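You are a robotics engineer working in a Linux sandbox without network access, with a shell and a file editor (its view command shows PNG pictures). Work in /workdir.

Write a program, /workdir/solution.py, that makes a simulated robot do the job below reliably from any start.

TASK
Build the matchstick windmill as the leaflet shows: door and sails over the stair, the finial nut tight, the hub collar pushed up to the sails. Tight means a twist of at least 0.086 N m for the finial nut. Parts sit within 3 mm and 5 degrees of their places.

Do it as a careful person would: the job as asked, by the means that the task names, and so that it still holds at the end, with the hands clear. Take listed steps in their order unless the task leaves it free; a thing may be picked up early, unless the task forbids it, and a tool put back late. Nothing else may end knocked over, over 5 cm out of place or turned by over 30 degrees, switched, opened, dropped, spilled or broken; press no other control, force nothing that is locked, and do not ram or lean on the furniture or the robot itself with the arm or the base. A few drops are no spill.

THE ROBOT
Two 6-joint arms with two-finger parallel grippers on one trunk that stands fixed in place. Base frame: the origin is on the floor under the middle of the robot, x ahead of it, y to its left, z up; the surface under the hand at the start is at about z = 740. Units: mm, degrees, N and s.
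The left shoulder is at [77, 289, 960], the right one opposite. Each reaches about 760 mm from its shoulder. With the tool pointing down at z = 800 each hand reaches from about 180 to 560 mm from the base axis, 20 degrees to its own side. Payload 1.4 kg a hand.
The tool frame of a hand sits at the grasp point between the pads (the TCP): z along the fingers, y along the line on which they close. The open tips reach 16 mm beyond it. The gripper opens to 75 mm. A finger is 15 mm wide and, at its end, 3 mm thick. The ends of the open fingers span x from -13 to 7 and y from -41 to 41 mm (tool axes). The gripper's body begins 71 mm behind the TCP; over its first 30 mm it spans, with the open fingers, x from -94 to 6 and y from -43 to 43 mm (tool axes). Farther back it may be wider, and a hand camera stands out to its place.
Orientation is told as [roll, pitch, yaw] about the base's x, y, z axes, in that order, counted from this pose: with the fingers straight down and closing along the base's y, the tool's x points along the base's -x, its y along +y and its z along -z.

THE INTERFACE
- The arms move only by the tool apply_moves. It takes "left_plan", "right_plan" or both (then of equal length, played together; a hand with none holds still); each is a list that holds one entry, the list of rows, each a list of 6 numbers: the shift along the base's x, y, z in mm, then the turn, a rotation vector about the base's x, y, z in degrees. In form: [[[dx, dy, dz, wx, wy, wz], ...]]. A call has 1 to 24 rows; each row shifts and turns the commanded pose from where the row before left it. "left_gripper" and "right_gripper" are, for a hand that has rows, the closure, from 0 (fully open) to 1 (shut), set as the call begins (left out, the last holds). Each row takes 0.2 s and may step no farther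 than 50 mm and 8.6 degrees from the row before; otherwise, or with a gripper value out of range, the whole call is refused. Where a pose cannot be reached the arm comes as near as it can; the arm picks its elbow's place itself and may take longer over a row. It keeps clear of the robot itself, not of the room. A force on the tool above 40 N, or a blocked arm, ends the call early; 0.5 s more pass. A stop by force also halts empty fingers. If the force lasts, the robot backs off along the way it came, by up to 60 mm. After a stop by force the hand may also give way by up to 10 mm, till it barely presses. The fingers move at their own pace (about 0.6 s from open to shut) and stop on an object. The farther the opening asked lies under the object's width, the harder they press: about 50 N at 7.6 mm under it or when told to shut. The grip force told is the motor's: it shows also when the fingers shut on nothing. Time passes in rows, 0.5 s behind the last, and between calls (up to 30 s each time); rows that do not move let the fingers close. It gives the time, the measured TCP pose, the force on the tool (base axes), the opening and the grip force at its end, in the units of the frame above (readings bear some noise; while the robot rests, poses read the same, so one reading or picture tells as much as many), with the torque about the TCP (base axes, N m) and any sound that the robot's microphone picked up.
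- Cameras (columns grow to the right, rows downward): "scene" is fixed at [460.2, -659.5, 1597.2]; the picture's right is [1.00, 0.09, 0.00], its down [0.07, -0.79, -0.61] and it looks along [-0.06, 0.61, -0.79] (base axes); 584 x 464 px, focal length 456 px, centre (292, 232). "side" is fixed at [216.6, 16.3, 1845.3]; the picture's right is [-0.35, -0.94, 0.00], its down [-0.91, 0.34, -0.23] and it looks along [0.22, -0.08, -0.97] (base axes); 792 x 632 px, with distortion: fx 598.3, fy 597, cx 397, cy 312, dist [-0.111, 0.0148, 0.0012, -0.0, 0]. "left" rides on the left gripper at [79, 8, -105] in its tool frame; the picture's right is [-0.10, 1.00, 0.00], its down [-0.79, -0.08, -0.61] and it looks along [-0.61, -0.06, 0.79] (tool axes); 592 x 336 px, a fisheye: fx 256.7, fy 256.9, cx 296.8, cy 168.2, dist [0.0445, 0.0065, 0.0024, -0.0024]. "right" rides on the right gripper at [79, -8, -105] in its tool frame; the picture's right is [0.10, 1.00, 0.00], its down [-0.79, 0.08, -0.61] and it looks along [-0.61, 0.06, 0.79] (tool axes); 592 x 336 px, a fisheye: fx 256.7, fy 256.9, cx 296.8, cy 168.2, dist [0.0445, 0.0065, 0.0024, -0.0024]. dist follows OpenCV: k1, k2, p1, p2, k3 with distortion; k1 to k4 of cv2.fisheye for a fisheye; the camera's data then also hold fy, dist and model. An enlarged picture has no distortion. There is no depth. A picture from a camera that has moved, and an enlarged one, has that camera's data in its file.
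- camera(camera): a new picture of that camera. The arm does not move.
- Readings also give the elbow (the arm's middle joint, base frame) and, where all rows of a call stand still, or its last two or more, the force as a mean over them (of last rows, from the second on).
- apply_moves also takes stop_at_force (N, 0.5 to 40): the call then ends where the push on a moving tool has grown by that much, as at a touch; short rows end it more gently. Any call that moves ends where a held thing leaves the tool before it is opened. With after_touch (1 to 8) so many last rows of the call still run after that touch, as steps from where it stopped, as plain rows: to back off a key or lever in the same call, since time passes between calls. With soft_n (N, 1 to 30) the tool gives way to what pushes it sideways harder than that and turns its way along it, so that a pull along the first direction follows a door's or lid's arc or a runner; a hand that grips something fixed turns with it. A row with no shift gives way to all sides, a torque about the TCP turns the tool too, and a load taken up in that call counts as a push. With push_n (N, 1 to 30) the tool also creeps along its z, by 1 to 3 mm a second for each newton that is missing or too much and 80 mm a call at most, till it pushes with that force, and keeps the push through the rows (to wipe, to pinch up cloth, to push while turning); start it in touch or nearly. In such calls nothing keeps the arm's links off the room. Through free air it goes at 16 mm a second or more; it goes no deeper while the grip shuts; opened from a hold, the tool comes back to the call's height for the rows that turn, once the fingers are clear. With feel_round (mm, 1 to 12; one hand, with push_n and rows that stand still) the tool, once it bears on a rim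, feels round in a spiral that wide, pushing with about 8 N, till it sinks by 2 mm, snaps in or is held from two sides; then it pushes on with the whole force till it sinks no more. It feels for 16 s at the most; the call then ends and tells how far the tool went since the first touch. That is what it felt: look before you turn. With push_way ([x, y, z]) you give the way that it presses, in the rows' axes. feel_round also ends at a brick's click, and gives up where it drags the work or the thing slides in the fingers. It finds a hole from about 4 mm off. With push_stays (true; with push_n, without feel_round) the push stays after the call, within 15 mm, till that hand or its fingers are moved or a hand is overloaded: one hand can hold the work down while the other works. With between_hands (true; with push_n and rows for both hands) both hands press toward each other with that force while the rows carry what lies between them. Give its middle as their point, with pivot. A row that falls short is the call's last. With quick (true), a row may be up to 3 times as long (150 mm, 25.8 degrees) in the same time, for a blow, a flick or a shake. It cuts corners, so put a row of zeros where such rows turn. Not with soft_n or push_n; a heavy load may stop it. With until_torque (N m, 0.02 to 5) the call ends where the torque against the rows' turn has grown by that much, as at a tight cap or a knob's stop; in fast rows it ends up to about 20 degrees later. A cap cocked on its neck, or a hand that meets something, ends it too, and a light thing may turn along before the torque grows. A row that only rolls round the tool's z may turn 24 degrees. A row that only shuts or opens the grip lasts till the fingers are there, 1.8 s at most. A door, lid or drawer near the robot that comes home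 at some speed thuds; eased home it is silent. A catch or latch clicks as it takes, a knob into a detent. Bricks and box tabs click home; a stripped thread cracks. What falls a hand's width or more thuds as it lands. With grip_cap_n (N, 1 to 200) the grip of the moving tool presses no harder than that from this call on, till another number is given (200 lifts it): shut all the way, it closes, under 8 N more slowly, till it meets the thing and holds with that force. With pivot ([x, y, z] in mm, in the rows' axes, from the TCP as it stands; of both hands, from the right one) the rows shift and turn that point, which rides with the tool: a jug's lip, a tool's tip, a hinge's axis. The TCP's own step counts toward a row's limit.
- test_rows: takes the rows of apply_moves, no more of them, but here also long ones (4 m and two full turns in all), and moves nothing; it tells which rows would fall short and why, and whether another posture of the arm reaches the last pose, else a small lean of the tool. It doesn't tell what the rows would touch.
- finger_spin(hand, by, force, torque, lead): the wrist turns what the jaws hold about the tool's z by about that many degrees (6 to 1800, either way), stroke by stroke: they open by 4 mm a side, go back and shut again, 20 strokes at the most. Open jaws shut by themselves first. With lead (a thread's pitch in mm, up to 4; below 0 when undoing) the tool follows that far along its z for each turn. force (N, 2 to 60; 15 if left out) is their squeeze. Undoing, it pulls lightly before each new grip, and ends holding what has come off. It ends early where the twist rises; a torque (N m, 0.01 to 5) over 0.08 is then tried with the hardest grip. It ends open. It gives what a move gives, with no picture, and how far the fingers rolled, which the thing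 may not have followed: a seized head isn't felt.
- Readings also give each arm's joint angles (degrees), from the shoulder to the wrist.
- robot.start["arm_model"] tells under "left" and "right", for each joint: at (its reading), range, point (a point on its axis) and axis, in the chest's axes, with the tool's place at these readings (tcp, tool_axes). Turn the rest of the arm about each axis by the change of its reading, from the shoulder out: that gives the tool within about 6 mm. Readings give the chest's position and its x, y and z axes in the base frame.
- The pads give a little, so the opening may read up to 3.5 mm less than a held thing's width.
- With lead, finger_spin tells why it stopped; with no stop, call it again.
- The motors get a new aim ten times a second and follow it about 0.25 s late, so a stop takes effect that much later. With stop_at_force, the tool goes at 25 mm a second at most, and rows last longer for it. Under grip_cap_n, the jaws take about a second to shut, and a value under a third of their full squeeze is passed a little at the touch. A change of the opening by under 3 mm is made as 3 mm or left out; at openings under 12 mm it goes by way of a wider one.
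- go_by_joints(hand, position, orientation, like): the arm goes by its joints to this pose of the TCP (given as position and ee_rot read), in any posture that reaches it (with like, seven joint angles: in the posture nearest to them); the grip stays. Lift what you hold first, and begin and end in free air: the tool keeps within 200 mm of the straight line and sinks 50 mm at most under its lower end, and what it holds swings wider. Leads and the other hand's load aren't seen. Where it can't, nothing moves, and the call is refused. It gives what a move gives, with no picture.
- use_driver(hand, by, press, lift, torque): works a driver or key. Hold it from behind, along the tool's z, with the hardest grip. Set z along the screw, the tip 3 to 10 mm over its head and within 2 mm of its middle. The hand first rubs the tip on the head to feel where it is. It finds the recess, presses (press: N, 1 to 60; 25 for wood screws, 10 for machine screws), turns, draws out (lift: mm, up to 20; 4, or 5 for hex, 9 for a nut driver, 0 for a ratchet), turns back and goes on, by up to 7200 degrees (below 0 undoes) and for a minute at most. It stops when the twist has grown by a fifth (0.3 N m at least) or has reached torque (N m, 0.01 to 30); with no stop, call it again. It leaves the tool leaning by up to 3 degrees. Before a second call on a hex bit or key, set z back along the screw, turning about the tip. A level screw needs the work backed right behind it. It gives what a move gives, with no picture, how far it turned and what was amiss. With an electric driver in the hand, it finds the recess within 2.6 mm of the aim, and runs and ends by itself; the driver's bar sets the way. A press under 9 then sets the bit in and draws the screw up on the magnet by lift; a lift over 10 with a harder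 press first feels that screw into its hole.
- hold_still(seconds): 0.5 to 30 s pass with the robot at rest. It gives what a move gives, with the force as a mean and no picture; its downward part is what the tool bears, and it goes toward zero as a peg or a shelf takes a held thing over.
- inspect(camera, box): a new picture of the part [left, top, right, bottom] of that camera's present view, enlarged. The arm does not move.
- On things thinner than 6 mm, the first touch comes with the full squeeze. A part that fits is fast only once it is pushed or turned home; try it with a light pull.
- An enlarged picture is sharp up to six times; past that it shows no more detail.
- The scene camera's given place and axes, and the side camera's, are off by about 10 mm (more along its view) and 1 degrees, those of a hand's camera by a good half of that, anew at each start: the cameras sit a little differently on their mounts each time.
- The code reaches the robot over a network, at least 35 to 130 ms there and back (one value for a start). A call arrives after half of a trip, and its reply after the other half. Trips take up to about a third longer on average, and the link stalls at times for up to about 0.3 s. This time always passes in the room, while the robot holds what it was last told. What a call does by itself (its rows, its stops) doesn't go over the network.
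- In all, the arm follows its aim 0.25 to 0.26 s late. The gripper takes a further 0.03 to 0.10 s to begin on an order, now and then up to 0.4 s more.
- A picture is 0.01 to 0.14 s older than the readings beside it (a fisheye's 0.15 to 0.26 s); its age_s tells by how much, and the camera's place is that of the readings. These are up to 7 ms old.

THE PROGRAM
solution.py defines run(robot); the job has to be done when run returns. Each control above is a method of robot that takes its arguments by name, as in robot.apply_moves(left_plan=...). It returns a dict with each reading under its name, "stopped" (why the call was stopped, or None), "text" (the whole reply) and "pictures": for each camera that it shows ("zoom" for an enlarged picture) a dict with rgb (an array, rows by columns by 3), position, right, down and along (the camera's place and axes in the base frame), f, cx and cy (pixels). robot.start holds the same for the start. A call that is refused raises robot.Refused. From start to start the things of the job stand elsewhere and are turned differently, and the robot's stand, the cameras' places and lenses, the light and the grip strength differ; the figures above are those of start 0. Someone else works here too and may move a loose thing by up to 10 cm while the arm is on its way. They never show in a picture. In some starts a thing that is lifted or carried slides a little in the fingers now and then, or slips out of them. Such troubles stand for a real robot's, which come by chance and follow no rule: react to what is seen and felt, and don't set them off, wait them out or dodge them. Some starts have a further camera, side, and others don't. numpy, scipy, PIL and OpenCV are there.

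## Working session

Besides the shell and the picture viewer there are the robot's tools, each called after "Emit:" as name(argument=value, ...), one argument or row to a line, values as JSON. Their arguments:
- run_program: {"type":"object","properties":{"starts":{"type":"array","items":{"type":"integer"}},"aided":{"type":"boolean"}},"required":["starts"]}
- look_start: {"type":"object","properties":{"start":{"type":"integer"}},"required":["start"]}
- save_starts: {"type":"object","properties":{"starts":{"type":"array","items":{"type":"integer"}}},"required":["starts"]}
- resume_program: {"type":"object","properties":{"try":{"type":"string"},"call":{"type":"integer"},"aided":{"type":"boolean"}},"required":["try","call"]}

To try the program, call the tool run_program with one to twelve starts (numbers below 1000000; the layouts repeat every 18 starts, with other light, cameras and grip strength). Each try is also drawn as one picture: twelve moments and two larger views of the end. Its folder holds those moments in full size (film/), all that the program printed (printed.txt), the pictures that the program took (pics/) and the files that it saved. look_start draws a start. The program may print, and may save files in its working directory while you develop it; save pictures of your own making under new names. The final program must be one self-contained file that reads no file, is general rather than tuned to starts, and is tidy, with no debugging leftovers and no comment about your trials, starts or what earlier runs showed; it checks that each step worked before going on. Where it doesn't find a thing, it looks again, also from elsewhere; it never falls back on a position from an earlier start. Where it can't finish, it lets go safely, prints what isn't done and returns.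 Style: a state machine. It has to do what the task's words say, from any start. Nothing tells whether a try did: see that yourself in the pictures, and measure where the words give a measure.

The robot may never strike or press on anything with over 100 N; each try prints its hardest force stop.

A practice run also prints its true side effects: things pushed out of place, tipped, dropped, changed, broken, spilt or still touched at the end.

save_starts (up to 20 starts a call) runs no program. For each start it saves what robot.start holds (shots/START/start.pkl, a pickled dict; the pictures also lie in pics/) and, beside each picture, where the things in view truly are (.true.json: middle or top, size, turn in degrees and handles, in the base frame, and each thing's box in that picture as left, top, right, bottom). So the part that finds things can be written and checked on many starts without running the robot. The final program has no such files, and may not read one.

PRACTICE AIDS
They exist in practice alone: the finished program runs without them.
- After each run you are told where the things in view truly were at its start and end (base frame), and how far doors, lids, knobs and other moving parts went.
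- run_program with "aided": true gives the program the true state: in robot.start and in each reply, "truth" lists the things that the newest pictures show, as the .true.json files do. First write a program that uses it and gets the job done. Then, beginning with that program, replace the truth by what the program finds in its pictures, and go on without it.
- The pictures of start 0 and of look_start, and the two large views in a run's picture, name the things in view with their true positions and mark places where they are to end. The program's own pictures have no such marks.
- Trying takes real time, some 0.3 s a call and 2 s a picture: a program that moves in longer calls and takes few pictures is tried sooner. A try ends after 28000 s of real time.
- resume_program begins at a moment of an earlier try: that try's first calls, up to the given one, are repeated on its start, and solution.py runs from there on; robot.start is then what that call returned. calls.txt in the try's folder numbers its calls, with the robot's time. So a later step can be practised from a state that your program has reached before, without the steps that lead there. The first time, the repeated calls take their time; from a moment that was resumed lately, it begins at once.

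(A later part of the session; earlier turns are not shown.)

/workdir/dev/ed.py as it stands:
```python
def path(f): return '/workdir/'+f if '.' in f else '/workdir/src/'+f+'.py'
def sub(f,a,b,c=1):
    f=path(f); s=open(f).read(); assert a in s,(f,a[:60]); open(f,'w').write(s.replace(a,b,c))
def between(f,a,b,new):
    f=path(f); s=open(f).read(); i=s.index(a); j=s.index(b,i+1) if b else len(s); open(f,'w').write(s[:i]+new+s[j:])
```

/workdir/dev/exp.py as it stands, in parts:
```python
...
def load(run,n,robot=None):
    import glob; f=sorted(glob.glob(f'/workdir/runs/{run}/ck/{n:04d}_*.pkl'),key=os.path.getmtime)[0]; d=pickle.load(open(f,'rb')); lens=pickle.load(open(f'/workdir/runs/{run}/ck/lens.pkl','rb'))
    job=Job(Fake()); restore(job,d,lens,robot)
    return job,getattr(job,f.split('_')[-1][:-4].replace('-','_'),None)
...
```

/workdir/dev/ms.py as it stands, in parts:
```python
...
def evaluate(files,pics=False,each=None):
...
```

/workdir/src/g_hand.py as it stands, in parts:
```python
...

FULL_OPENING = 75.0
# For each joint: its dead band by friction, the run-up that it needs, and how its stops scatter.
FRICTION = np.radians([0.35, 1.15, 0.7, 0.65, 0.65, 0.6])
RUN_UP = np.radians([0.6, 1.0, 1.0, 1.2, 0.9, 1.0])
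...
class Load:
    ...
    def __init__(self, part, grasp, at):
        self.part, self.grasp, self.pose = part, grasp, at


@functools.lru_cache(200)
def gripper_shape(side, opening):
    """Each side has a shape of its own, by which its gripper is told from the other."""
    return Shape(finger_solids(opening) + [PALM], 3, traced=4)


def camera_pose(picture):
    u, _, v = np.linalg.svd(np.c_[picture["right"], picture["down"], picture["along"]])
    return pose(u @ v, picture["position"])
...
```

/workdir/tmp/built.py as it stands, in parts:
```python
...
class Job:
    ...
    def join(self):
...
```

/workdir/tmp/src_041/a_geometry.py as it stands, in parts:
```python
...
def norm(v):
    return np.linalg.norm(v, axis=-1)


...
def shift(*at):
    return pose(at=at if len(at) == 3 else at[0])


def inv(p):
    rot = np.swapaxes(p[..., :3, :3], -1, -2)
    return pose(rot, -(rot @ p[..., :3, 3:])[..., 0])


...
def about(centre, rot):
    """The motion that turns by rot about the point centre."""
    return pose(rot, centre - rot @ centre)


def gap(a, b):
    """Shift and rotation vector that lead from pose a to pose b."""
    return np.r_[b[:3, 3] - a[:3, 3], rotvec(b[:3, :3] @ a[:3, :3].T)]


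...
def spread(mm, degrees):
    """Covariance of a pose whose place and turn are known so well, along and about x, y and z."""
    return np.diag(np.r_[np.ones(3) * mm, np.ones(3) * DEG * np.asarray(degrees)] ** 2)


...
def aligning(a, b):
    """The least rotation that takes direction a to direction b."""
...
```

```bash
cd /workdir && export OMP_NUM_THREADS=1 OPENBLAS_NUM_THREADS=1 && cat src/a_geometry.py | sed -n 12,121p | grep -A3 "^def " | grep -v "^--" | cut -c1-140 | head -90; python3 - <<'E'
import sys; sys.path.insert(0,'dev')
from ed import *
sub('g_hand','''        self.part, self.grasp, self.pose = part, grasp, at
''','''        self.part, self.grasp, self.pose = part, grasp, at

    def centred(self):
        """The pose with the gripped faces flat on the pads and midway between them."""
        tools = self.pose @ np.array([grasp.tool for grasp in self.part.grasps])
        tool = tools[np.argmax(tools[:, 1, 1] - norm(tools[:, :3, 3]) / 2000)]
        flat = about(PAD, aligning(tool[:3, 1], Y))
        return shift(-(flat @ tool)[1, 3] * Y) @ flat @ self.pose

    def slip(self): return gap(self.centred() @ inv(self.pose) @ shift(PAD), shift(PAD))  #dev
''')
sub('g_hand','''FULL_OPENING = 75.0
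''','''FULL_OPENING = 75.0
PAD = np.array([0.0, 0.0, 10.0])
''')
E
cat > dev/t35.py <<'E'
from ms import *
import l_work
v=sys.argv[1]
def each(job,hand):
    if v!='A': hand.load.pose=hand.load.centred()
if v=='C': l_work.GRIP_PLAY=spread([1,0.08,1],[0.2,2,0.2])
evaluate(sorted(f for g in sys.argv[2:] for f in glob.glob('/workdir/tmp/ms/'+g)),False,each)
E
(python3 dev/t35.py B '042*_07*' '042*_08[0-4]*' > tmp/B.txt &  python3 dev/t35.py C '042*_07*' '042*_08[0-4]*' > tmp/C.txt; wait); paste <(cut -c12-16,22-100 tmp/B.txt) <(cut -c24-110 tmp/C.txt) | cut -c1-200
```

```text
def unit(v):
    return v / (np.linalg.norm(v, axis=-1, keepdims=True) + 1e-12)


def norm(v):
    return np.linalg.norm(v, axis=-1)


def turn(axis, angle):
    """Rotation by angle (a number or an array) about a unit axis."""
    cross = np.array([[0, -axis[2], axis[1]], [axis[2], 0, -axis[0]], [-axis[1], axis[0], 0]])
    angle = np.asarray(angle, float)[..., None, None]
def expm(vector):
    return turn(unit(vector), norm(vector))


def rotvec(rot):
    return Rotation.from_matrix(rot).as_rotvec()


def pose(rot=np.eye(3), at=(0, 0, 0)):
    rot, at = np.asarray(rot, float), np.asarray(at, float)
    out = np.zeros(np.broadcast_shapes(rot.shape[:-2], at.shape[:-1]) + (4, 4))
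    out[..., :3, :3], out[..., :3, 3], out[..., 3, 3] = rot, at, 1
def shift(*at):
    return pose(at=at if len(at) == 3 else at[0])


def inv(p):
    rot = np.swapaxes(p[..., :3, :3], -1, -2)
    return pose(rot, -(rot @ p[..., :3, 3:])[..., 0])

def apply(p, points):
    return np.asarray(points, float) @ np.swapaxes(p[..., :3, :3], -1, -2) + (
        p[:3, 3] if p.ndim == 2 else p[..., None, :3, 3])

def about(centre, rot):
    """The motion that turns by rot about the point centre."""
    return pose(rot, centre - rot @ centre)

def gap(a, b):
    """Shift and rotation vector that lead from pose a to pose b."""
    return np.r_[b[:3, 3] - a[:3, 3], rotvec(b[:3, :3] @ a[:3, :3].T)]

def moved(p, step):
    """Pose p shifted by step[:3] and turned about its own origin by step[3:]."""
    return pose(expm(step[3:]) @ p[:3, :3], p[:3, 3] + step[:3])

def spread(mm, degrees):
    """Covariance of a pose whose place and turn are known so well, along and about x, y and z."""
    return np.diag(np.r_[np.ones(3) * mm, np.ones(3) * DEG * np.asarray(degrees)] ** 2)

def carrying(lever):
    """How a pose's small motion shows at a point that lies by lever from its origin."""
    slopes = np.eye(6)
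    slopes[:3, 3:] = np.cross(np.eye(3), lever).T
def carried(doubt, lever):
    """A pose's covariance as it shows at a point that lies by lever from its origin."""
    return carrying(lever) @ doubt @ carrying(lever).T

def oriented(doubt, at):
    """A covariance that is given in the axes of a pose, in the base's axes."""
    axes = block_diag(at[:3, :3], at[:3, :3])
    return axes @ doubt @ axes.T
def aligning(a, b):
    """The least rotation that takes direction a to direction b."""
    a, b = unit(np.asarray(a, float)), unit(np.asarray(b, float))
    axis = np.cross(a, b)
def meet_level(eyes, rays, height):
    """Where falling rays from some eyes come down to a height."""
    return eyes + rays * (height - eyes[..., 2:]) / np.minimum(rays[..., 2:], -1e-3)

def tool_axes(heading, lean, roll=0.0):
    """Tool axes: fingers down, rolled, leant forward and turned to a heading."""
    return turn(Z, heading) @ turn(Y, -np.asarray(lean)) @ DOWN @ turn(Z, roll)
3_win2.3 0.5 -0.3|-0.2 -0.1 -0.6] grip [0.0 0.1 -0.0|0.1 -0.0 -0.0] 0.69 0.95 0.71 g	3 0.5 -0.3|-0.2 -0.1 -0.6] grip [0.0 0.1 -0.0|0.0 -0.0 0.0] 0.69 0.95 0.71 g0.8
6_win6.2 0.7 -0.1|0.1 -0.7 0.4] grip [0.0 0.2 -0.0|-0.0 -0.0 -0.1] 0.70 0.89 0.68 g1	2 0.6 -0.1|0.0 -0.8 0.3] grip [0.0 0.2 -0.0|0.0 -0.0 -0.0] 0.70 0.90 0.69 g1.0
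9_win8.8 0.6 -0.1|-0.1 -1.6 0.2] grip [0.0 0.2 -0.0|0.0 -0.0 -0.1] 0.65 0.91 0.69 g1	8 0.6 -0.0|-0.0 -1.6 0.2] grip [0.0 0.2 -0.0|0.0 -0.0 -0.0] 0.64 0.91 0.69 g1.3
2_win10.4 0.6 0.1|-0.4 -3.6 0.3] grip [0.0 0.1 -0.0|0.1 -0.0 -0.1] 0.66 0.95 0.72 g5	.4 0.6 0.1|-0.3 -3.5 0.2] grip [0.0 0.1 -0.0|0.0 -0.0 -0.0] 0.66 0.95 0.72 g5.3
5_win-5.7 0.4 -2.2|0.1 0.3 -0.4] grip [0.0 0.2 -0.0|0.1 -0.0 -0.0] 0.72 0.98 0.75 g1	.7 0.5 -2.3|0.2 0.2 -0.4] grip [0.0 0.2 -0.0|0.0 0.0 -0.0] 0.72 0.98 0.72 g1.1
0_win1.8 0.2 -0.1|0.6 -0.3 -0.6] grip [0.0 0.2 -0.0|0.1 -0.0 -0.1] 0.69 0.95 0.73 g0	8 0.2 -0.1|0.7 -0.3 -0.6] grip [0.0 0.2 -0.0|0.0 -0.0 -0.0] 0.68 0.93 0.71 g0.7
3_win3.1 0.1 -0.6|0.2 -0.5 -1.1] grip [0.0 0.2 -0.0|0.0 -0.0 -0.1] 0.69 0.91 0.69 g0	1 0.0 -0.6|0.3 -0.6 -1.1] grip [0.0 0.2 -0.0|0.0 -0.0 -0.0] 0.68 0.91 0.69 g0.9
6_win7.1 0.4 -0.1|0.9 -0.6 -1.0] grip [0.0 0.2 -0.0|0.0 -0.0 -0.1] 0.66 0.96 0.70 g1	1 0.4 -0.0|1.0 -0.6 -1.1] grip [0.0 0.2 -0.0|0.0 -0.0 -0.0] 0.66 0.96 0.70 g1.0
9_win11.0 0.3 -0.0|0.9 -1.2 -0.9] grip [0.0 0.3 -0.0|0.1 0.0 -0.1] 0.65 0.94 0.65 g1	.0 0.2 -0.0|1.0 -1.2 -0.9] grip [0.0 0.3 -0.0|0.0 -0.0 -0.0] 0.67 0.95 0.66 g1.0
2_win14.1 0.1 0.0|0.6 -1.6 -1.2] grip [0.0 0.2 -0.0|0.1 -0.0 -0.1] 0.65 0.92 0.69 g1	.1 0.1 0.0|0.7 -1.6 -1.3] grip [0.0 0.2 -0.0|0.0 -0.0 -0.0] 0.65 0.92 0.68 g1.3
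5_win-6.2 1.5 -3.8|0.7 0.1 -2.1] grip [0.0 0.3 -0.0|0.2 -0.0 -0.1] 0.74 0.97 0.70 g0	.2 1.5 -3.8|0.9 0.1 -2.0] grip [0.0 0.3 -0.0|0.0 0.0 -0.0] 0.72 0.97 0.71 g0.7
8_win1.1 -0.4 0.3|1.3 -1.7 -1.0] grip [0.0 0.3 -0.0|0.0 -0.0 -0.1] 0.71 0.94 0.72 g1	1 -0.4 0.3|1.4 -1.7 -1.1] grip [0.0 0.3 -0.0|0.0 -0.0 -0.0] 0.72 0.95 0.70 g1.8
1_win3.6 0.0 -0.5|1.1 -0.3 -1.4] grip [0.0 0.4 -0.0|-0.0 -0.0 -0.1] 0.69 0.91 0.70 g	6 -0.0 -0.5|1.1 -0.3 -1.5] grip [0.0 0.4 -0.0|0.0 -0.0 -0.0] 0.68 0.91 0.70 g0.6
4_win7.6 0.2 -0.1|1.2 -1.8 -2.2] grip [0.0 0.2 -0.0|0.0 -0.0 -0.2] 0.69 0.94 0.70 g1	5 0.1 -0.1|1.3 -1.9 -2.3] grip [0.0 0.2 -0.0|0.0 -0.0 -0.1] 0.68 0.94 0.69 g1.0
7_win9.0 -0.1 0.1|-0.1 -3.8 -2.5] grip [0.0 0.2 -0.0|0.1 -0.0 -0.2] 0.64 0.94 0.69 g	0 -0.1 0.1|0.0 -3.8 -2.5] grip [0.0 0.2 -0.0|0.0 -0.0 -0.0] 0.65 0.94 0.69 g4.7
0_win9.0 -0.2 0.1|-0.4 -4.0 -2.6] grip [0.0 0.3 -0.0|0.1 -0.0 -0.2] 0.68 0.92 0.67 g	0 -0.3 0.2|-0.2 -4.0 -2.6] grip [0.0 0.3 -0.0|0.0 0.0 -0.0] 0.67 0.92 0.66 g4.7
3_win-3.4 -0.3 -0.8|1.6 -0.3 -3.3] grip [0.0 0.2 -0.0|0.2 0.0 -0.1] 0.73 0.95 0.71 g	.4 -0.3 -0.8|1.7 -0.3 -3.3] grip [0.0 0.2 -0.0|0.0 0.0 -0.0] 0.73 0.94 0.70 g1.3
8_win1.0 -0.7 0.1|1.8 -0.3 -2.8] grip [0.0 0.4 -0.0|0.1 0.0 -0.1] 0.69 0.91 0.68 g1.	9 -0.7 0.1|1.9 -0.3 -2.7] grip [0.0 0.4 -0.0|0.0 -0.0 -0.0] 0.69 0.90 0.67 g1.5
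1_win1.3 -0.3 -0.5|1.7 -1.0 -2.6] grip [0.0 0.3 -0.0|0.0 0.0 -0.1] 0.71 0.93 0.71 g2	3 -0.3 -0.5|1.7 -1.1 -2.6] grip [0.0 0.3 -0.0|0.0 0.0 -0.1] 0.70 0.93 0.71 g2.4
4_win4.6 -0.2 -0.4|1.7 -0.2 -4.7] grip [0.0 0.2 -0.0|0.1 -0.0 -0.2] 0.70 0.90 0.69 g	6 -0.2 -0.4|1.9 -0.2 -4.7] grip [0.0 0.1 -0.0|0.0 -0.0 -0.0] 0.69 0.90 0.68 g1.7
7_win5.4 -0.2 0.1|1.1 -4.4 -5.2] grip [0.0 0.2 -0.0|0.1 0.0 -0.2] 0.67 0.92 0.71 g4.	4 -0.3 0.1|1.3 -4.4 -5.3] grip [0.0 0.1 -0.0|0.0 -0.0 -0.0] 0.66 0.92 0.72 g4.1
0_win5.7 -0.5 0.1|1.3 -4.3 -4.3] grip [0.0 0.5 -0.0|0.1 -0.0 -0.2] 0.68 0.89 0.64 g4	7 -0.5 0.2|1.4 -4.4 -4.3] grip [0.0 0.4 -0.0|0.0 -0.0 -0.0] 0.69 0.89 0.66 g4.5
3_win-6.4 -1.0 -2.2|2.0 -0.5 -2.8] grip [0.0 0.3 -0.0|0.2 -0.0 -0.1] 0.75 0.97 0.67 	.4 -1.0 -2.2|2.3 -0.5 -2.8] grip [0.0 0.3 -0.0|0.0 -0.0 -0.0] 0.74 0.97 0.67 g0.4
8_win-0.2 -1.6 0.6|2.1 -1.4 -2.0] grip [0.0 0.2 -0.0|0.1 -0.0 -0.1] 0.66 0.92 0.70 g	.2 -1.7 0.6|2.2 -1.4 -2.0] grip [0.0 0.2 -0.0|0.0 -0.0 -0.0] 0.67 0.93 0.68 g3.0
1_win-0.2 -1.5 -0.1|2.0 -1.3 -1.9] grip [0.0 0.3 -0.0|0.0 -0.0 -0.2] 0.69 0.92 0.70 	.2 -1.6 -0.1|2.1 -1.3 -2.0] grip [0.0 0.3 -0.0|0.0 -0.0 -0.1] 0.68 0.91 0.70 g3.3
4_win-4.5 -4.3 2.2|1.9 -0.9 -2.7] grip [0.0 0.2 -0.0|-0.0 -0.0 -0.2] 0.66 0.96 0.70 	.5 -4.4 2.2|2.0 -0.9 -2.9] grip [0.0 0.2 -0.0|0.0 -0.0 -0.1] 0.67 0.96 0.71 g1.8
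7_win-0.3 -3.1 1.4|1.6 -3.1 -2.5] grip [0.0 0.2 -0.0|0.0 -0.0 -0.3] 0.68 0.95 0.69 g	.3 -3.2 1.4|1.7 -3.1 -2.7] grip [0.0 0.1 -0.0|0.0 -0.0 -0.1] 0.68 0.95 0.67 g4.7
0_win-0.4 -2.8 -1.7|1.2 -3.0 -3.0] grip [0.0 0.3 -0.0|-0.0 -0.0 -0.2] 0.69 0.97 0.69	.4 -2.8 -1.7|1.3 -3.0 -3.1] grip [0.0 0.3 -0.0|0.0 0.0 -0.0] 0.69 0.97 0.68 g4.8
3_win-5.5 -3.2 -1.5|1.6 -0.8 -3.2] grip [0.0 0.3 -0.0|0.1 -0.0 -0.1] 0.71 0.94 0.70 	.5 -3.2 -1.5|1.7 -0.8 -3.2] grip [0.0 0.2 -0.0|0.0 -0.0 -0.0] 0.72 0.94 0.70 g0.7
8_win-0.3 -2.9 0.2|1.8 -3.0 -3.3] grip [0.0 0.2 -0.0|0.0 -0.0 -0.2] 0.68 0.94 0.70 g	.3 -2.9 0.2|1.9 -3.1 -3.5] grip [0.0 0.2 -0.0|0.0 -0.0 -0.0] 0.69 0.96 0.71 g2.9
1_win-0.3 -2.6 -0.6|1.7 -2.9 -3.4] grip [0.0 0.2 -0.0|0.1 0.0 -0.2] 0.74 0.97 0.71 g	.3 -2.6 -0.6|1.8 -2.9 -3.5] grip [0.0 0.1 -0.0|0.0 -0.0 -0.0] 0.72 0.97 0.71 g2.6
4_win-4.4 -4.1 -0.3|1.9 -1.0 -4.3] grip [0.0 0.4 -0.0|0.1 0.0 -0.2] 0.70 0.94 0.73 g	.4 -4.1 -0.2|2.0 -1.1 -4.5] grip [0.0 0.4 -0.0|0.0 -0.0 -0.0] 0.69 0.94 0.73 g0.2
9_win-0.2 -2.8 1.7|1.5 -3.1 -3.7] grip [0.0 0.3 -0.0|0.1 -0.0 -0.2] 0.69 0.97 0.71 g	.3 -2.8 1.8|1.7 -3.1 -3.8] grip [0.0 0.2 -0.0|0.0 0.0 -0.0] 0.67 0.97 0.70 g3.0
2_win-0.3 -3.4 -0.1|1.6 -2.9 -3.7] grip [0.0 0.3 -0.0|0.0 -0.0 -0.2] 0.72 0.96 0.66 	.3 -3.5 -0.1|1.7 -3.0 -3.8] grip [0.0 0.2 -0.0|0.0 -0.0 -0.0] 0.71 0.97 0.67 g3.3
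5_win-5.1 -3.5 -0.2|1.8 -1.2 -3.8] grip [0.0 0.4 -0.0|0.0 -0.0 -0.1] 0.72 0.95 0.72 	.1 -3.6 -0.2|1.9 -1.2 -3.9] grip [0.0 0.3 -0.0|0.0 -0.0 -0.0] 0.72 0.95 0.72 g0.1
8_win-0.4 -4.4 3.6|1.5 -3.7 -4.2] grip [0.0 0.3 -0.0|0.2 -0.0 -0.2] 0.67 0.98 0.73 g	.4 -4.4 3.6|1.7 -3.7 -4.2] grip [0.0 0.3 -0.0|0.0 0.0 -0.0] 0.67 0.97 0.71 g3.8
1_win-0.3 -3.6 -1.6|1.7 -2.3 -3.9] grip [0.0 0.2 -0.0|0.1 -0.0 -0.2] 0.67 0.97 0.73 	.3 -3.6 -1.6|1.8 -2.3 -4.0] grip [0.0 0.2 -0.0|0.0 -0.0 -0.0] 0.68 0.97 0.72 g2.3
4_win-4.9 -4.3 0.1|1.5 -1.5 -4.1] grip [0.0 0.3 -0.0|0.1 -0.0 -0.2] 0.70 0.96 0.73 g	.9 -4.4 0.1|1.7 -1.5 -4.1] grip [0.0 0.3 -0.0|0.0 0.0 -0.0] 0.69 0.96 0.75 g0.1
3_win-0.3 -4.1 1.1|1.6 -3.0 -4.2] grip [0.0 0.3 -0.0|0.1 -0.0 -0.2] 0.68 0.97 0.71 g	.3 -4.2 1.1|1.8 -3.0 -4.3] grip [0.0 0.3 -0.0|0.0 0.0 -0.0] 0.67 0.97 0.69 g3.0
6_win-0.3 -4.1 -0.1|1.7 -2.8 -4.1] grip [0.0 0.2 -0.0|0.1 -0.0 -0.2] 0.63 0.96 0.68 	.3 -4.2 -0.1|1.8 -2.8 -4.2] grip [0.0 0.2 -0.0|0.0 -0.0 -0.1] 0.63 0.96 0.69 g2.9
9_win-3.1 -5.1 1.2|1.6 -1.6 -4.3] grip [0.0 0.3 -0.0|0.1 -0.0 -0.2] 0.67 0.96 0.76 g	.1 -5.2 1.2|1.7 -1.6 -4.4] grip [0.0 0.2 -0.0|0.0 -0.0 -0.0] 0.68 0.96 0.74 g0.2
4_win1.6 -0.1 -0.3|2.4 -0.6 -2.4] grip [0.0 0.3 -0.0|0.1 -0.0 -0.1] 0.67 0.92 0.69 g	5 -0.1 -0.3|2.5 -0.6 -2.4] grip [0.0 0.3 -0.0|0.0 -0.0 -0.0] 0.68 0.91 0.69 g0.6
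7_win3.1 -0.1 -0.4|1.6 -1.2 -2.8] grip [0.0 0.4 -0.0|0.1 -0.0 -0.3] 0.68 0.90 0.69 g	1 -0.2 -0.3|1.8 -1.3 -2.9] grip [0.0 0.3 -0.0|0.0 -0.0 -0.1] 0.68 0.91 0.73 g1.2
```

```bash
cd /workdir && export OMP_NUM_THREADS=1 OPENBLAS_NUM_THREADS=1 && (python3 dev/t35.py A '041*_red*' '041*_blue*' '041*hub*' > tmp/A.txt &  python3 dev/t35.py B '041*_red*' '041*_blue*' '041*hub*' > tmp/B.txt; wait); python3 - <<'E'
import re
for a,b in zip(open('/workdir/tmp/A.txt'),open('/workdir/tmp/B.txt')):
    f=lambda s: re.sub(r'grip \[\S+ (\S+) \S+\|(\S+) \S+ (\S+)\]',r'(\1|\2 \3)',s.strip())
    a,b=f(a),f(b); n,a=a.split(' ',1); b=b.split(' ',1)[1]
    print(n[5:],' '.join(a.split(' ')[:-2]).strip(),' || ',' '.join(b.split(' ')[:-2]).strip())
E
```

```text
40_0680_red [-9.2 1.0 4.6|0.7 1.4 0.1] (-0.2|0.0 -0.2) 0.65 0.95  ||  [-9.2 1.0 4.6|0.6 1.4 0.1] (-0.2|0.1 -0.2) 0.65 0.95
40_0683_red [-3.7 -0.7 0.6|-0.3 -0.2 0.2] (-0.2|0.2 -0.2) 0.63 0.92  ||  [-3.8 -0.6 0.6|-0.2 -0.1 0.2] (-0.1|0.1 -0.2) 0.62 0.92
40_0689_red * [0.5 -0.0 -0.2|0.1 -0.3 -1.6] (-0.3|0.2 -0.0) 0.64 0.92  ||  * [0.5 0.1 -0.2|0.1 -0.2 -1.7] (-0.2|0.1 0.0) 0.63 0.90
40_0692_red [-6.2 2.2 -3.6|-0.1 -0.7 -1.0] (-0.0|0.1 -0.2) 0.62 0.86  ||  [-6.2 2.2 -3.5|-0.2 -0.6 -0.9] (0.1|0.0 -0.2) 0.62 0.86
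40_0710_red [-5.7 0.2 2.4|-0.7 0.4 -1.8] (0.2|0.1 -0.4) 0.64 0.93  ||  [-5.7 0.2 2.4|-0.6 0.5 -1.8] (0.2|0.1 -0.3) 0.64 0.92
40_0724_red * [-0.6 1.3 -1.0|0.1 -0.7 -3.7] (-0.0|0.1 -0.1) 0.64 0.90  ||  * [-0.6 1.3 -1.0|0.1 -0.6 -3.8] (-0.0|0.0 -0.1) 0.65 0.90
40_0727_red [-4.5 3.2 -2.3|0.2 -0.6 -0.6] (0.1|0.2 -0.3) 0.62 0.92  ||  [-4.5 3.3 -2.3|0.2 -0.5 -0.7] (0.1|0.1 -0.2) 0.61 0.92
40_0768_blue [-11.3 -2.4 1.7|-1.4 1.0 -1.0] (-0.1|-0.6 -0.6) 0.58 0.91  ||  [-11.3 -2.3 1.7|-1.4 1.0 -1.0] (-0.1|-0.6 -0.5) 0.58 0.91
40_0772_blue [-4.5 0.2 -1.2|0.5 -0.0 -0.1] (0.0|-0.4 -0.5) 0.60 0.85  ||  [-4.6 0.1 -1.2|0.5 -0.0 -0.5] (0.0|-0.2 -0.2) 0.59 0.84
40_0789_blue * [0.3 -1.2 -1.1|0.6 0.4 -1.8] (0.0|-0.6 -0.7) 0.61 0.87  ||  * [0.3 -1.2 -1.1|0.7 0.4 -2.1] (-0.0|-0.6 -0.5) 0.61 0.87
40_0792_blue [-3.9 0.8 1.4|0.4 -1.4 -0.8] (-0.1|-0.7 -0.9) 0.58 0.82  ||  [-3.9 0.8 1.5|0.4 -1.4 -1.0] (-0.1|-0.6 -0.8) 0.56 0.83
40_0798_blue * [-0.2 1.5 -0.6|0.4 -2.3 -2.6] (-0.0|-0.7 -0.8) 0.59 0.90  ||  * [-0.3 1.5 -0.6|0.4 -2.3 -3.0] (-0.0|-0.6 -0.5) 0.59 0.89
40_0801_blue [-4.9 -0.6 0.4|-0.3 -0.3 -0.4] (0.4|-1.3 -1.7) 0.54 0.80  ||  [-4.7 -0.7 0.6|0.0 -0.2 -1.3] (0.3|-0.8 -0.8) 0.54 0.81
40_0809_blue * [-0.4 2.0 -1.8|-0.1 -0.9 -3.1] (0.1|-0.9 -1.2) 0.61 0.85  ||  * [-0.2 1.7 -1.7|-0.2 -0.9 -4.0] (-0.0|-0.5 -0.4) 0.59 0.84
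40_0812_blue [-6.3 1.0 -4.2|-0.8 -0.1 -1.4] (0.1|-0.9 -1.2) 0.57 0.82  ||  [-6.3 1.0 -4.2|-0.8 -0.1 -1.8] (0.1|-0.7 -0.8) 0.58 0.80
40_0817_blue * [3.0 -1.0 0.1|0.3 -1.5 -3.2] (-0.0|-0.8 -1.0) 0.60 0.88  ||  * [3.0 -1.1 0.1|0.3 -1.5 -3.7] (-0.1|-0.5 -0.5) 0.58 0.87
40_0820_blue * [11.5 -0.6 0.5|-0.2 0.2 -0.9] (0.3|-1.0 -1.2) 0.57 0.77  ||  * [11.5 -0.8 0.6|0.0 0.2 -1.3] (0.2|-0.8 -0.8) 0.56 0.76
40_0823_blue * [19.7 -0.6 0.2|0.8 -0.9 -1.5] (-0.1|-0.7 -0.8) 0.61 0.86  ||  * [19.8 -0.8 0.2|0.7 -1.0 -2.0] (-0.2|-0.4 -0.3) 0.61 0.85
40_0826_blue * [22.4 -1.0 0.1|0.4 -0.3 -0.7] (-0.0|-0.7 -0.8) 0.60 0.79  ||  * [22.4 -1.1 0.1|0.5 -0.4 -0.9] (-0.1|-0.6 -0.6) 0.60 0.77
40_0862_hub [-13.4 0.6 4.3|0.2 0.6 -0.6] (-0.2|-0.0 -0.5) 0.78 0.65  ||  [-13.5 0.5 4.3|0.2 0.6 -1.3] (-0.2|0.2 0.0) 0.78 0.65
40_0866_hub [-2.1 2.9 0.0|0.5 -0.7 -1.0] (0.1|0.0 -0.4) 0.70 0.65  ||  [-2.1 2.9 0.0|0.7 -0.8 -1.3] (0.1|-0.0 -0.0) 0.70 0.69
40_0874_hub * [3.3 0.5 -0.6|-1.9 -4.1 -3.7] (-0.0|-0.0 -0.6) 0.62 0.71  ||  * [3.1 0.4 -0.6|-1.8 -4.0 -4.1] (-0.1|-0.0 -0.1) 0.60 0.74
40_0877_hub * [3.1 0.8 -1.2|0.7 -4.2 0.3] (-0.1|-0.1 -0.6) 0.64 0.36  ||  * [3.4 0.8 -1.4|0.8 -4.5 -0.2] (-0.1|-0.0 -0.1) 0.63 0.32
40_0880_hub * [-0.9 -0.2 -7.4|-1.3 -2.8 2.4] (-0.0|-0.0 -0.5) 0.67 0.90  ||  * [-0.9 -0.3 -7.4|-1.2 -2.9 2.0] (-0.0|0.0 -0.1) 0.66 0.90
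40_0890_hub [-11.9 -0.5 -1.0|-1.4 1.9 0.1] (-0.1|-0.1 -0.4) 0.74 1.00  ||  [-12.4 -0.1 -1.0|-1.0 2.4 -0.8] (-0.2|0.1 0.1) 0.74 1.00
40_0894_hub [-5.1 0.5 -3.0|-0.6 0.6 0.3] (-0.2|0.0 -0.3) 0.71 0.98  ||  [-5.1 0.6 -3.0|-0.5 0.6 -0.0] (-0.1|0.0 0.1) 0.71 0.98
40_0901_hub * [-0.4 -0.0 -4.8|-0.3 -3.3 -2.2] (-0.1|0.0 -0.2) 0.64 0.99  ||  * [-0.3 0.0 -4.7|-0.3 -3.5 -2.3] (-0.0|-0.0 -0.1) 0.65 0.94
40_0904_hub [-5.6 -0.2 -2.4|-0.1 0.8 0.7] (-0.1|0.0 -0.3) 0.64 0.44  ||  [-5.3 -1.5 -2.4|0.2 0.8 2.4] (-0.1|-0.0 -0.1) 0.64 0.23
40_0910_hub * [-0.4 1.1 -5.2|1.1 -2.9 -2.1] (-0.0|0.0 -0.3) 0.66 0.97  ||  * [-0.3 1.1 -5.2|1.2 -3.0 -2.3] (-0.0|0.0 -0.0) 0.66 0.97
40_0913_hub [-4.8 1.5 -3.6|-0.0 0.3 -1.6] (-0.2|0.0 -0.2) 0.73 0.73  ||  [-4.7 1.5 -3.6|0.1 0.5 -1.8] (-0.2|0.0 -0.0) 0.73 0.73
40_0920_hub * [0.4 1.6 -4.6|0.4 -3.0 -2.8] (-0.2|-0.0 -0.3) 0.66 0.94  ||  * [0.2 1.7 -4.6|0.4 -3.0 -2.9] (-0.2|-0.0 -0.1) 0.66 0.96
40_0923_hub [-1.8 1.4 -3.2|-0.2 1.3 -1.2] (-0.1|0.0 -0.2) 0.72 0.19  ||  [-1.8 1.5 -3.2|-0.1 1.2 -1.4] (-0.0|0.0 0.0) 0.73 0.19
41_0744_red [-11.3 -0.8 -1.1|0.2 0.3 1.0] (-0.1|0.1 -0.0) 0.64 0.93  ||  [-11.3 -0.9 -1.1|0.2 0.3 1.0] (-0.1|0.1 0.0) 0.64 0.93
41_0747_red [-4.9 0.3 0.6|-0.3 -0.2 -0.1] (-0.3|0.5 0.3) 0.66 0.90  ||  [-4.9 0.4 0.6|-0.3 -0.2 -0.1] (-0.2|0.6 0.3) 0.66 0.91
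41_0752_red * [2.0 -1.5 1.0|-2.6 -2.1 -0.2] (-0.2|0.1 0.1) 0.65 0.95  ||  * [2.0 -1.4 1.0|-2.6 -2.1 -0.2] (-0.2|0.1 0.1) 0.65 0.97
41_0755_red * [11.2 -1.0 0.3|-0.8 1.2 -0.1] (-0.2|0.0 0.1) 0.67 0.96  ||  * [11.2 -0.8 0.2|-0.8 1.2 -0.2] (-0.1|0.1 0.2) 0.66 0.97
41_0758_red * [20.6 -0.3 0.1|-0.5 0.7 -1.6] (-0.4|0.0 -0.1) 0.70 0.96  ||  * [20.7 -0.3 0.1|-0.5 0.7 -1.7] (-0.3|0.1 -0.1) 0.70 0.96
41_0761_red * [28.8 -0.0 -0.2|-1.0 1.1 -2.2] (-0.2|0.2 0.1) 0.69 0.96  ||  * [28.9 0.1 -0.2|-1.0 1.2 -2.4] (-0.0|0.3 0.2) 0.68 0.95
42_0757_red [-9.5 -2.5 2.7|-0.7 2.2 -0.1] (-1.2|-0.1 -0.0) 0.71 0.91  ||  [-9.2 -2.6 2.6|-0.7 2.7 -0.2] (-1.4|-0.3 0.3) 0.73 0.90
42_0760_red [-3.3 0.7 2.8|1.4 0.1 -0.5] (-0.9|0.1 0.4) 0.71 0.84  ||  [-4.1 0.5 2.7|1.8 -0.0 0.1] (-0.5|-0.4 -0.0) 0.73 0.84
42_0772_red * [0.9 -11.8 -6.4|-0.1 -4.3 2.7] (-0.9|-0.2 0.6) 0.71 0.92  ||  * [0.3 -11.9 -6.1|0.1 -4.3 3.3] (-0.6|-0.6 0.2) 0.71 0.96
42_0775_red [-5.5 -8.0 -3.1|-0.0 0.9 4.1] (-0.7|-0.6 0.7) 0.74 0.91  ||  [-6.1 -8.0 -3.0|0.2 0.3 4.4] (-0.3|-0.4 0.0) 0.72 0.92
42_0791_red * [0.8 -6.6 -8.1|-0.1 -7.7 2.7] (-0.7|-0.6 0.7) 0.68 0.98  ||  * [0.5 -6.7 -8.1|-0.1 -8.2 3.1] (-0.5|-0.6 0.2) 0.69 0.98
42_0794_red [-2.7 -1.3 -0.8|0.2 0.5 0.9] (-0.9|-0.6 0.7) 0.69 0.93  ||  [-3.1 -1.3 -0.7|0.4 -0.5 1.2] (-0.5|-0.2 -0.1) 0.68 0.92
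42_0805_red * [-0.0 -2.8 -0.8|-0.5 -1.4 1.7] (-0.7|-0.5 0.8) 0.67 0.92  ||  * [-0.5 -3.0 -0.5|-0.3 -1.8 2.2] (-0.4|-0.6 0.1) 0.70 0.92
42_0808_red [-3.8 -1.4 -3.5|-0.9 0.5 1.5] (-0.9|-0.7 0.8) 0.63 0.91  ||  [-4.2 -1.6 -3.3|-0.7 -0.5 1.9] (-0.5|-0.4 -0.1) 0.61 0.91
42_0819_red * [1.7 -0.4 0.2|0.2 -0.6 0.8] (-0.8|-0.6 0.8) 0.68 0.93  ||  * [1.3 -0.4 0.4|0.3 -1.6 1.1] (-0.5|-0.2 -0.1) 0.70 0.93
42_0822_red * [10.9 0.2 0.2|1.2 -0.1 1.1] (-0.8|-0.6 0.8) 0.67 0.92  ||  * [10.6 0.1 0.3|1.3 -0.5 1.5] (-0.6|-0.5 0.2) 0.74 0.92
42_0825_red * [20.0 -0.4 -0.6|1.1 0.9 -0.3] (-0.8|-0.5 0.8) 0.70 0.83  ||  * [19.3 -0.5 -0.3|1.1 0.0 0.1] (-0.4|-0.2 -0.2) 0.69 0.84
42_0828_red * [29.4 -0.3 -0.3|1.0 1.5 -1.3] (-0.4|-0.4 0.6) 0.70 0.88  ||  * [28.8 -0.5 -0.1|1.3 1.1 -0.6] (-0.1|-0.6 -0.1) 0.71 0.87
42_0849_blue [-9.0 -0.1 2.1|1.1 1.6 -1.3] (-0.1|-0.1 -0.1) 0.58 0.88  ||  [-9.1 -0.1 2.1|1.0 1.6 -1.2] (-0.1|-0.2 -0.1) 0.60 0.87
42_0852_blue [-6.1 0.9 -0.4|-0.3 0.5 -0.2] (0.4|-0.2 -0.4) 0.57 0.85  ||  [-6.2 0.9 -0.4|-0.3 0.5 -0.2] (0.4|-0.1 -0.4) 0.57 0.86
42_0856_blue * [1.0 -0.4 -0.3|-0.3 -0.4 -1.3] (-0.1|-0.2 -0.3) 0.58 0.80  ||  * [1.0 -0.4 -0.3|-0.3 -0.3 -1.4] (-0.2|-0.1 -0.1) 0.60 0.80
42_0859_blue [-2.9 1.9 0.4|0.0 -0.7 0.2] (0.2|-0.3 -0.3) 0.60 0.76  ||  [-3.0 1.9 0.4|-0.0 -0.7 0.2] (0.2|-0.2 -0.3) 0.60 0.76
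42_0862_blue * [0.4 -1.1 0.7|-0.5 -0.6 0.2] (-0.0|-0.2 -0.2) 0.59 0.76  ||  * [0.5 -1.1 0.7|-0.5 -0.6 0.1] (-0.0|-0.2 -0.2) 0.60 0.77
42_0865_blue [-4.8 2.3 1.1|0.2 0.2 0.3] (-0.1|-0.2 -0.2) 0.60 0.77  ||  [-4.8 2.2 1.1|0.2 0.2 0.2] (-0.1|-0.1 -0.2) 0.60 0.77
42_0878_blue * [0.8 -0.5 -0.3|-0.8 -0.2 -1.8] (0.1|-0.3 -0.2) 0.61 0.79  ||  * [0.8 -0.5 -0.2|-0.9 -0.3 -1.9] (0.2|-0.1 -0.1) 0.61 0.79
42_0881_blue [-3.8 0.4 -1.9|-0.2 -0.0 -0.4] (0.4|-0.3 -0.2) 0.59 0.81  ||  [-3.8 0.4 -1.9|-0.3 -0.0 -0.4] (0.4|-0.2 -0.2) 0.61 0.80
42_1054_hub !! the hub collar and its seat are not  ||  !! the hub collar and its seat are not
42_1057_hub !! the hub collar and its seat are not  ||  !! the hub collar and its seat are not
42_1064_hub !! the hub collar and its seat are not  ||  !! the hub collar and its seat are not
42_1067_hub !! the hub collar and its seat are not  ||  !! the hub collar and its seat are not
42_1070_hub !! the hub collar and its seat are not  ||  !! the hub collar and its seat are not
45_1150_red [-12.8 2.4 0.9|1.0 2.9 -0.3] (-0.1|0.2 0.3) 0.62 0.97  ||  [-12.7 2.3 0.9|1.0 3.0 -0.3] (-0.0|0.3 0.3) 0.62 0.96
45_1153_red [-4.3 2.4 -3.3|0.1 -0.1 0.1] (0.6|-0.3 0.5) 0.52 0.81  ||  [-4.1 2.1 -3.0|0.0 0.1 0.3] (0.7|-0.3 0.3) 0.52 0.81
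45_1158_red * [2.9 -0.4 0.7|-2.3 -3.0 0.1] (0.4|0.1 0.1) 0.61 0.96  ||  * [2.8 -0.3 0.6|-2.2 -2.9 -0.0] (0.3|0.2 0.1) 0.62 0.96
45_1161_red * [12.8 -0.6 1.3|-2.1 0.1 0.2] (0.4|0.1 0.1) 0.48 0.93  ||  * [12.6 -0.3 1.1|-1.9 0.1 0.1] (-0.0|0.0 0.0) 0.50 0.93
45_1164_red * [25.7 -1.3 1.2|-1.8 0.7 2.2] (0.2|1.1 -1.1) 0.50 0.82  ||  * [25.5 -0.7 0.6|-1.8 -0.0 2.1] (0.6|0.1 -0.3) 0.52 0.82
45_1167_red * [29.6 -0.2 0.7|-1.8 1.2 1.0] (0.6|0.3 0.2) 0.53 0.92  ||  * [29.4 0.2 0.4|-1.3 1.0 1.0] (0.4|0.3 0.3) 0.54 0.92
45_1193_blue [-8.9 1.0 1.8|-1.5 1.3 -1.9] (0.3|1.1 0.7) 0.57 0.88  ||  [-9.0 0.9 1.8|-1.5 1.2 -1.8] (0.3|1.0 0.6) 0.56 0.88
45_1196_blue [-4.6 -0.2 -0.7|0.5 -0.0 0.2] (0.6|1.0 0.7) 0.55 0.84  ||  [-4.7 -0.3 -0.5|0.4 -0.1 1.0] (0.4|0.3 0.2) 0.57 0.84
45_1203_blue * [3.6 -0.4 0.4|0.5 -1.9 0.2] (0.3|1.2 0.8) 0.57 0.90  ||  * [3.6 -0.4 0.4|0.5 -2.0 0.8] (0.2|0.6 0.4) 0.59 0.90
45_1206_blue * [14.7 1.1 -0.6|-0.9 1.1 0.6] (-0.1|1.4 0.8) 0.52 0.86  ||  * [14.7 1.1 -0.6|-0.9 1.2 1.5] (-0.1|0.6 0.1) 0.53 0.86
45_1209_blue * [22.4 0.3 -0.1|-1.7 0.6 0.6] (0.2|1.0 0.8) 0.57 0.90  ||  * [22.6 0.4 -0.2|-1.7 0.4 1.7] (0.3|0.0 0.2) 0.57 0.89
45_1330_hub [-9.2 -1.5 2.2|0.8 3.4 -1.9] (-0.1|-0.7 -0.4) 0.78 0.83  ||  [-9.3 -1.5 2.2|0.8 3.6 -2.4] (0.0|-0.3 0.1) 0.79 0.83
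45_1334_hub [-2.7 -2.4 -6.6|-0.8 0.0 -0.5] (-0.2|-0.7 -0.4) 0.76 0.96  ||  [-2.7 -2.5 -6.6|-1.0 0.1 -1.2] (-0.1|-0.0 -0.0) 0.75 0.96
45_1342_hub * [-0.7 -2.3 -3.8|-0.5 -6.3 -1.5] (-0.1|-0.6 -0.4) 0.70 0.82  ||  * [-0.6 -2.3 -3.7|-0.5 -5.9 -2.2] (-0.0|-0.0 -0.0) 0.64 0.82
45_1345_hub [-1.5 -1.5 -2.3|0.0 0.8 1.4] (-0.1|-0.6 -0.4) 0.73 0.96  ||  [-1.4 -1.6 -2.3|-0.1 0.7 0.7] (-0.0|-0.0 -0.0) 0.77 0.96
45_1358_hub * [4.8 0.4 1.2|0.0 -1.9 -3.1] (-0.0|-0.7 -0.4) 0.68 1.00  ||  * [4.9 0.3 1.1|-0.1 -1.9 -3.9] (0.0|-0.0 -0.0) 0.65 1.00
45_1361_hub * [12.2 1.3 1.7|0.5 -0.1 -0.5] (-0.0|-0.6 -0.4) 0.58 0.78  ||  * [12.0 1.1 1.7|0.4 0.1 -1.0] (-0.0|-0.0 -0.1) 0.59 0.78
45_1364_hub * [11.4 0.7 0.7|0.7 1.0 -1.0] (-0.1|-0.7 -0.4) 0.55 0.87  ||  * [11.4 0.6 0.6|0.6 1.0 -1.7] (-0.1|-0.1 -0.0) 0.60 0.87
45_1367_hub * [11.1 0.4 0.3|0.3 -0.3 -1.3] (-0.1|-0.6 -0.4) 0.55 0.95  ||  * [11.3 0.3 0.3|0.2 -0.4 -2.0] (-0.1|-0.0 -0.0) 0.54 0.96
45_1370_hub * [11.5 0.3 0.2|0.4 -0.6 -0.6] (-0.1|-0.7 -0.4) 0.49 0.88  ||  * [11.4 0.3 0.2|0.3 -0.5 -1.4] (-0.1|-0.0 -0.0) 0.52 0.88
```

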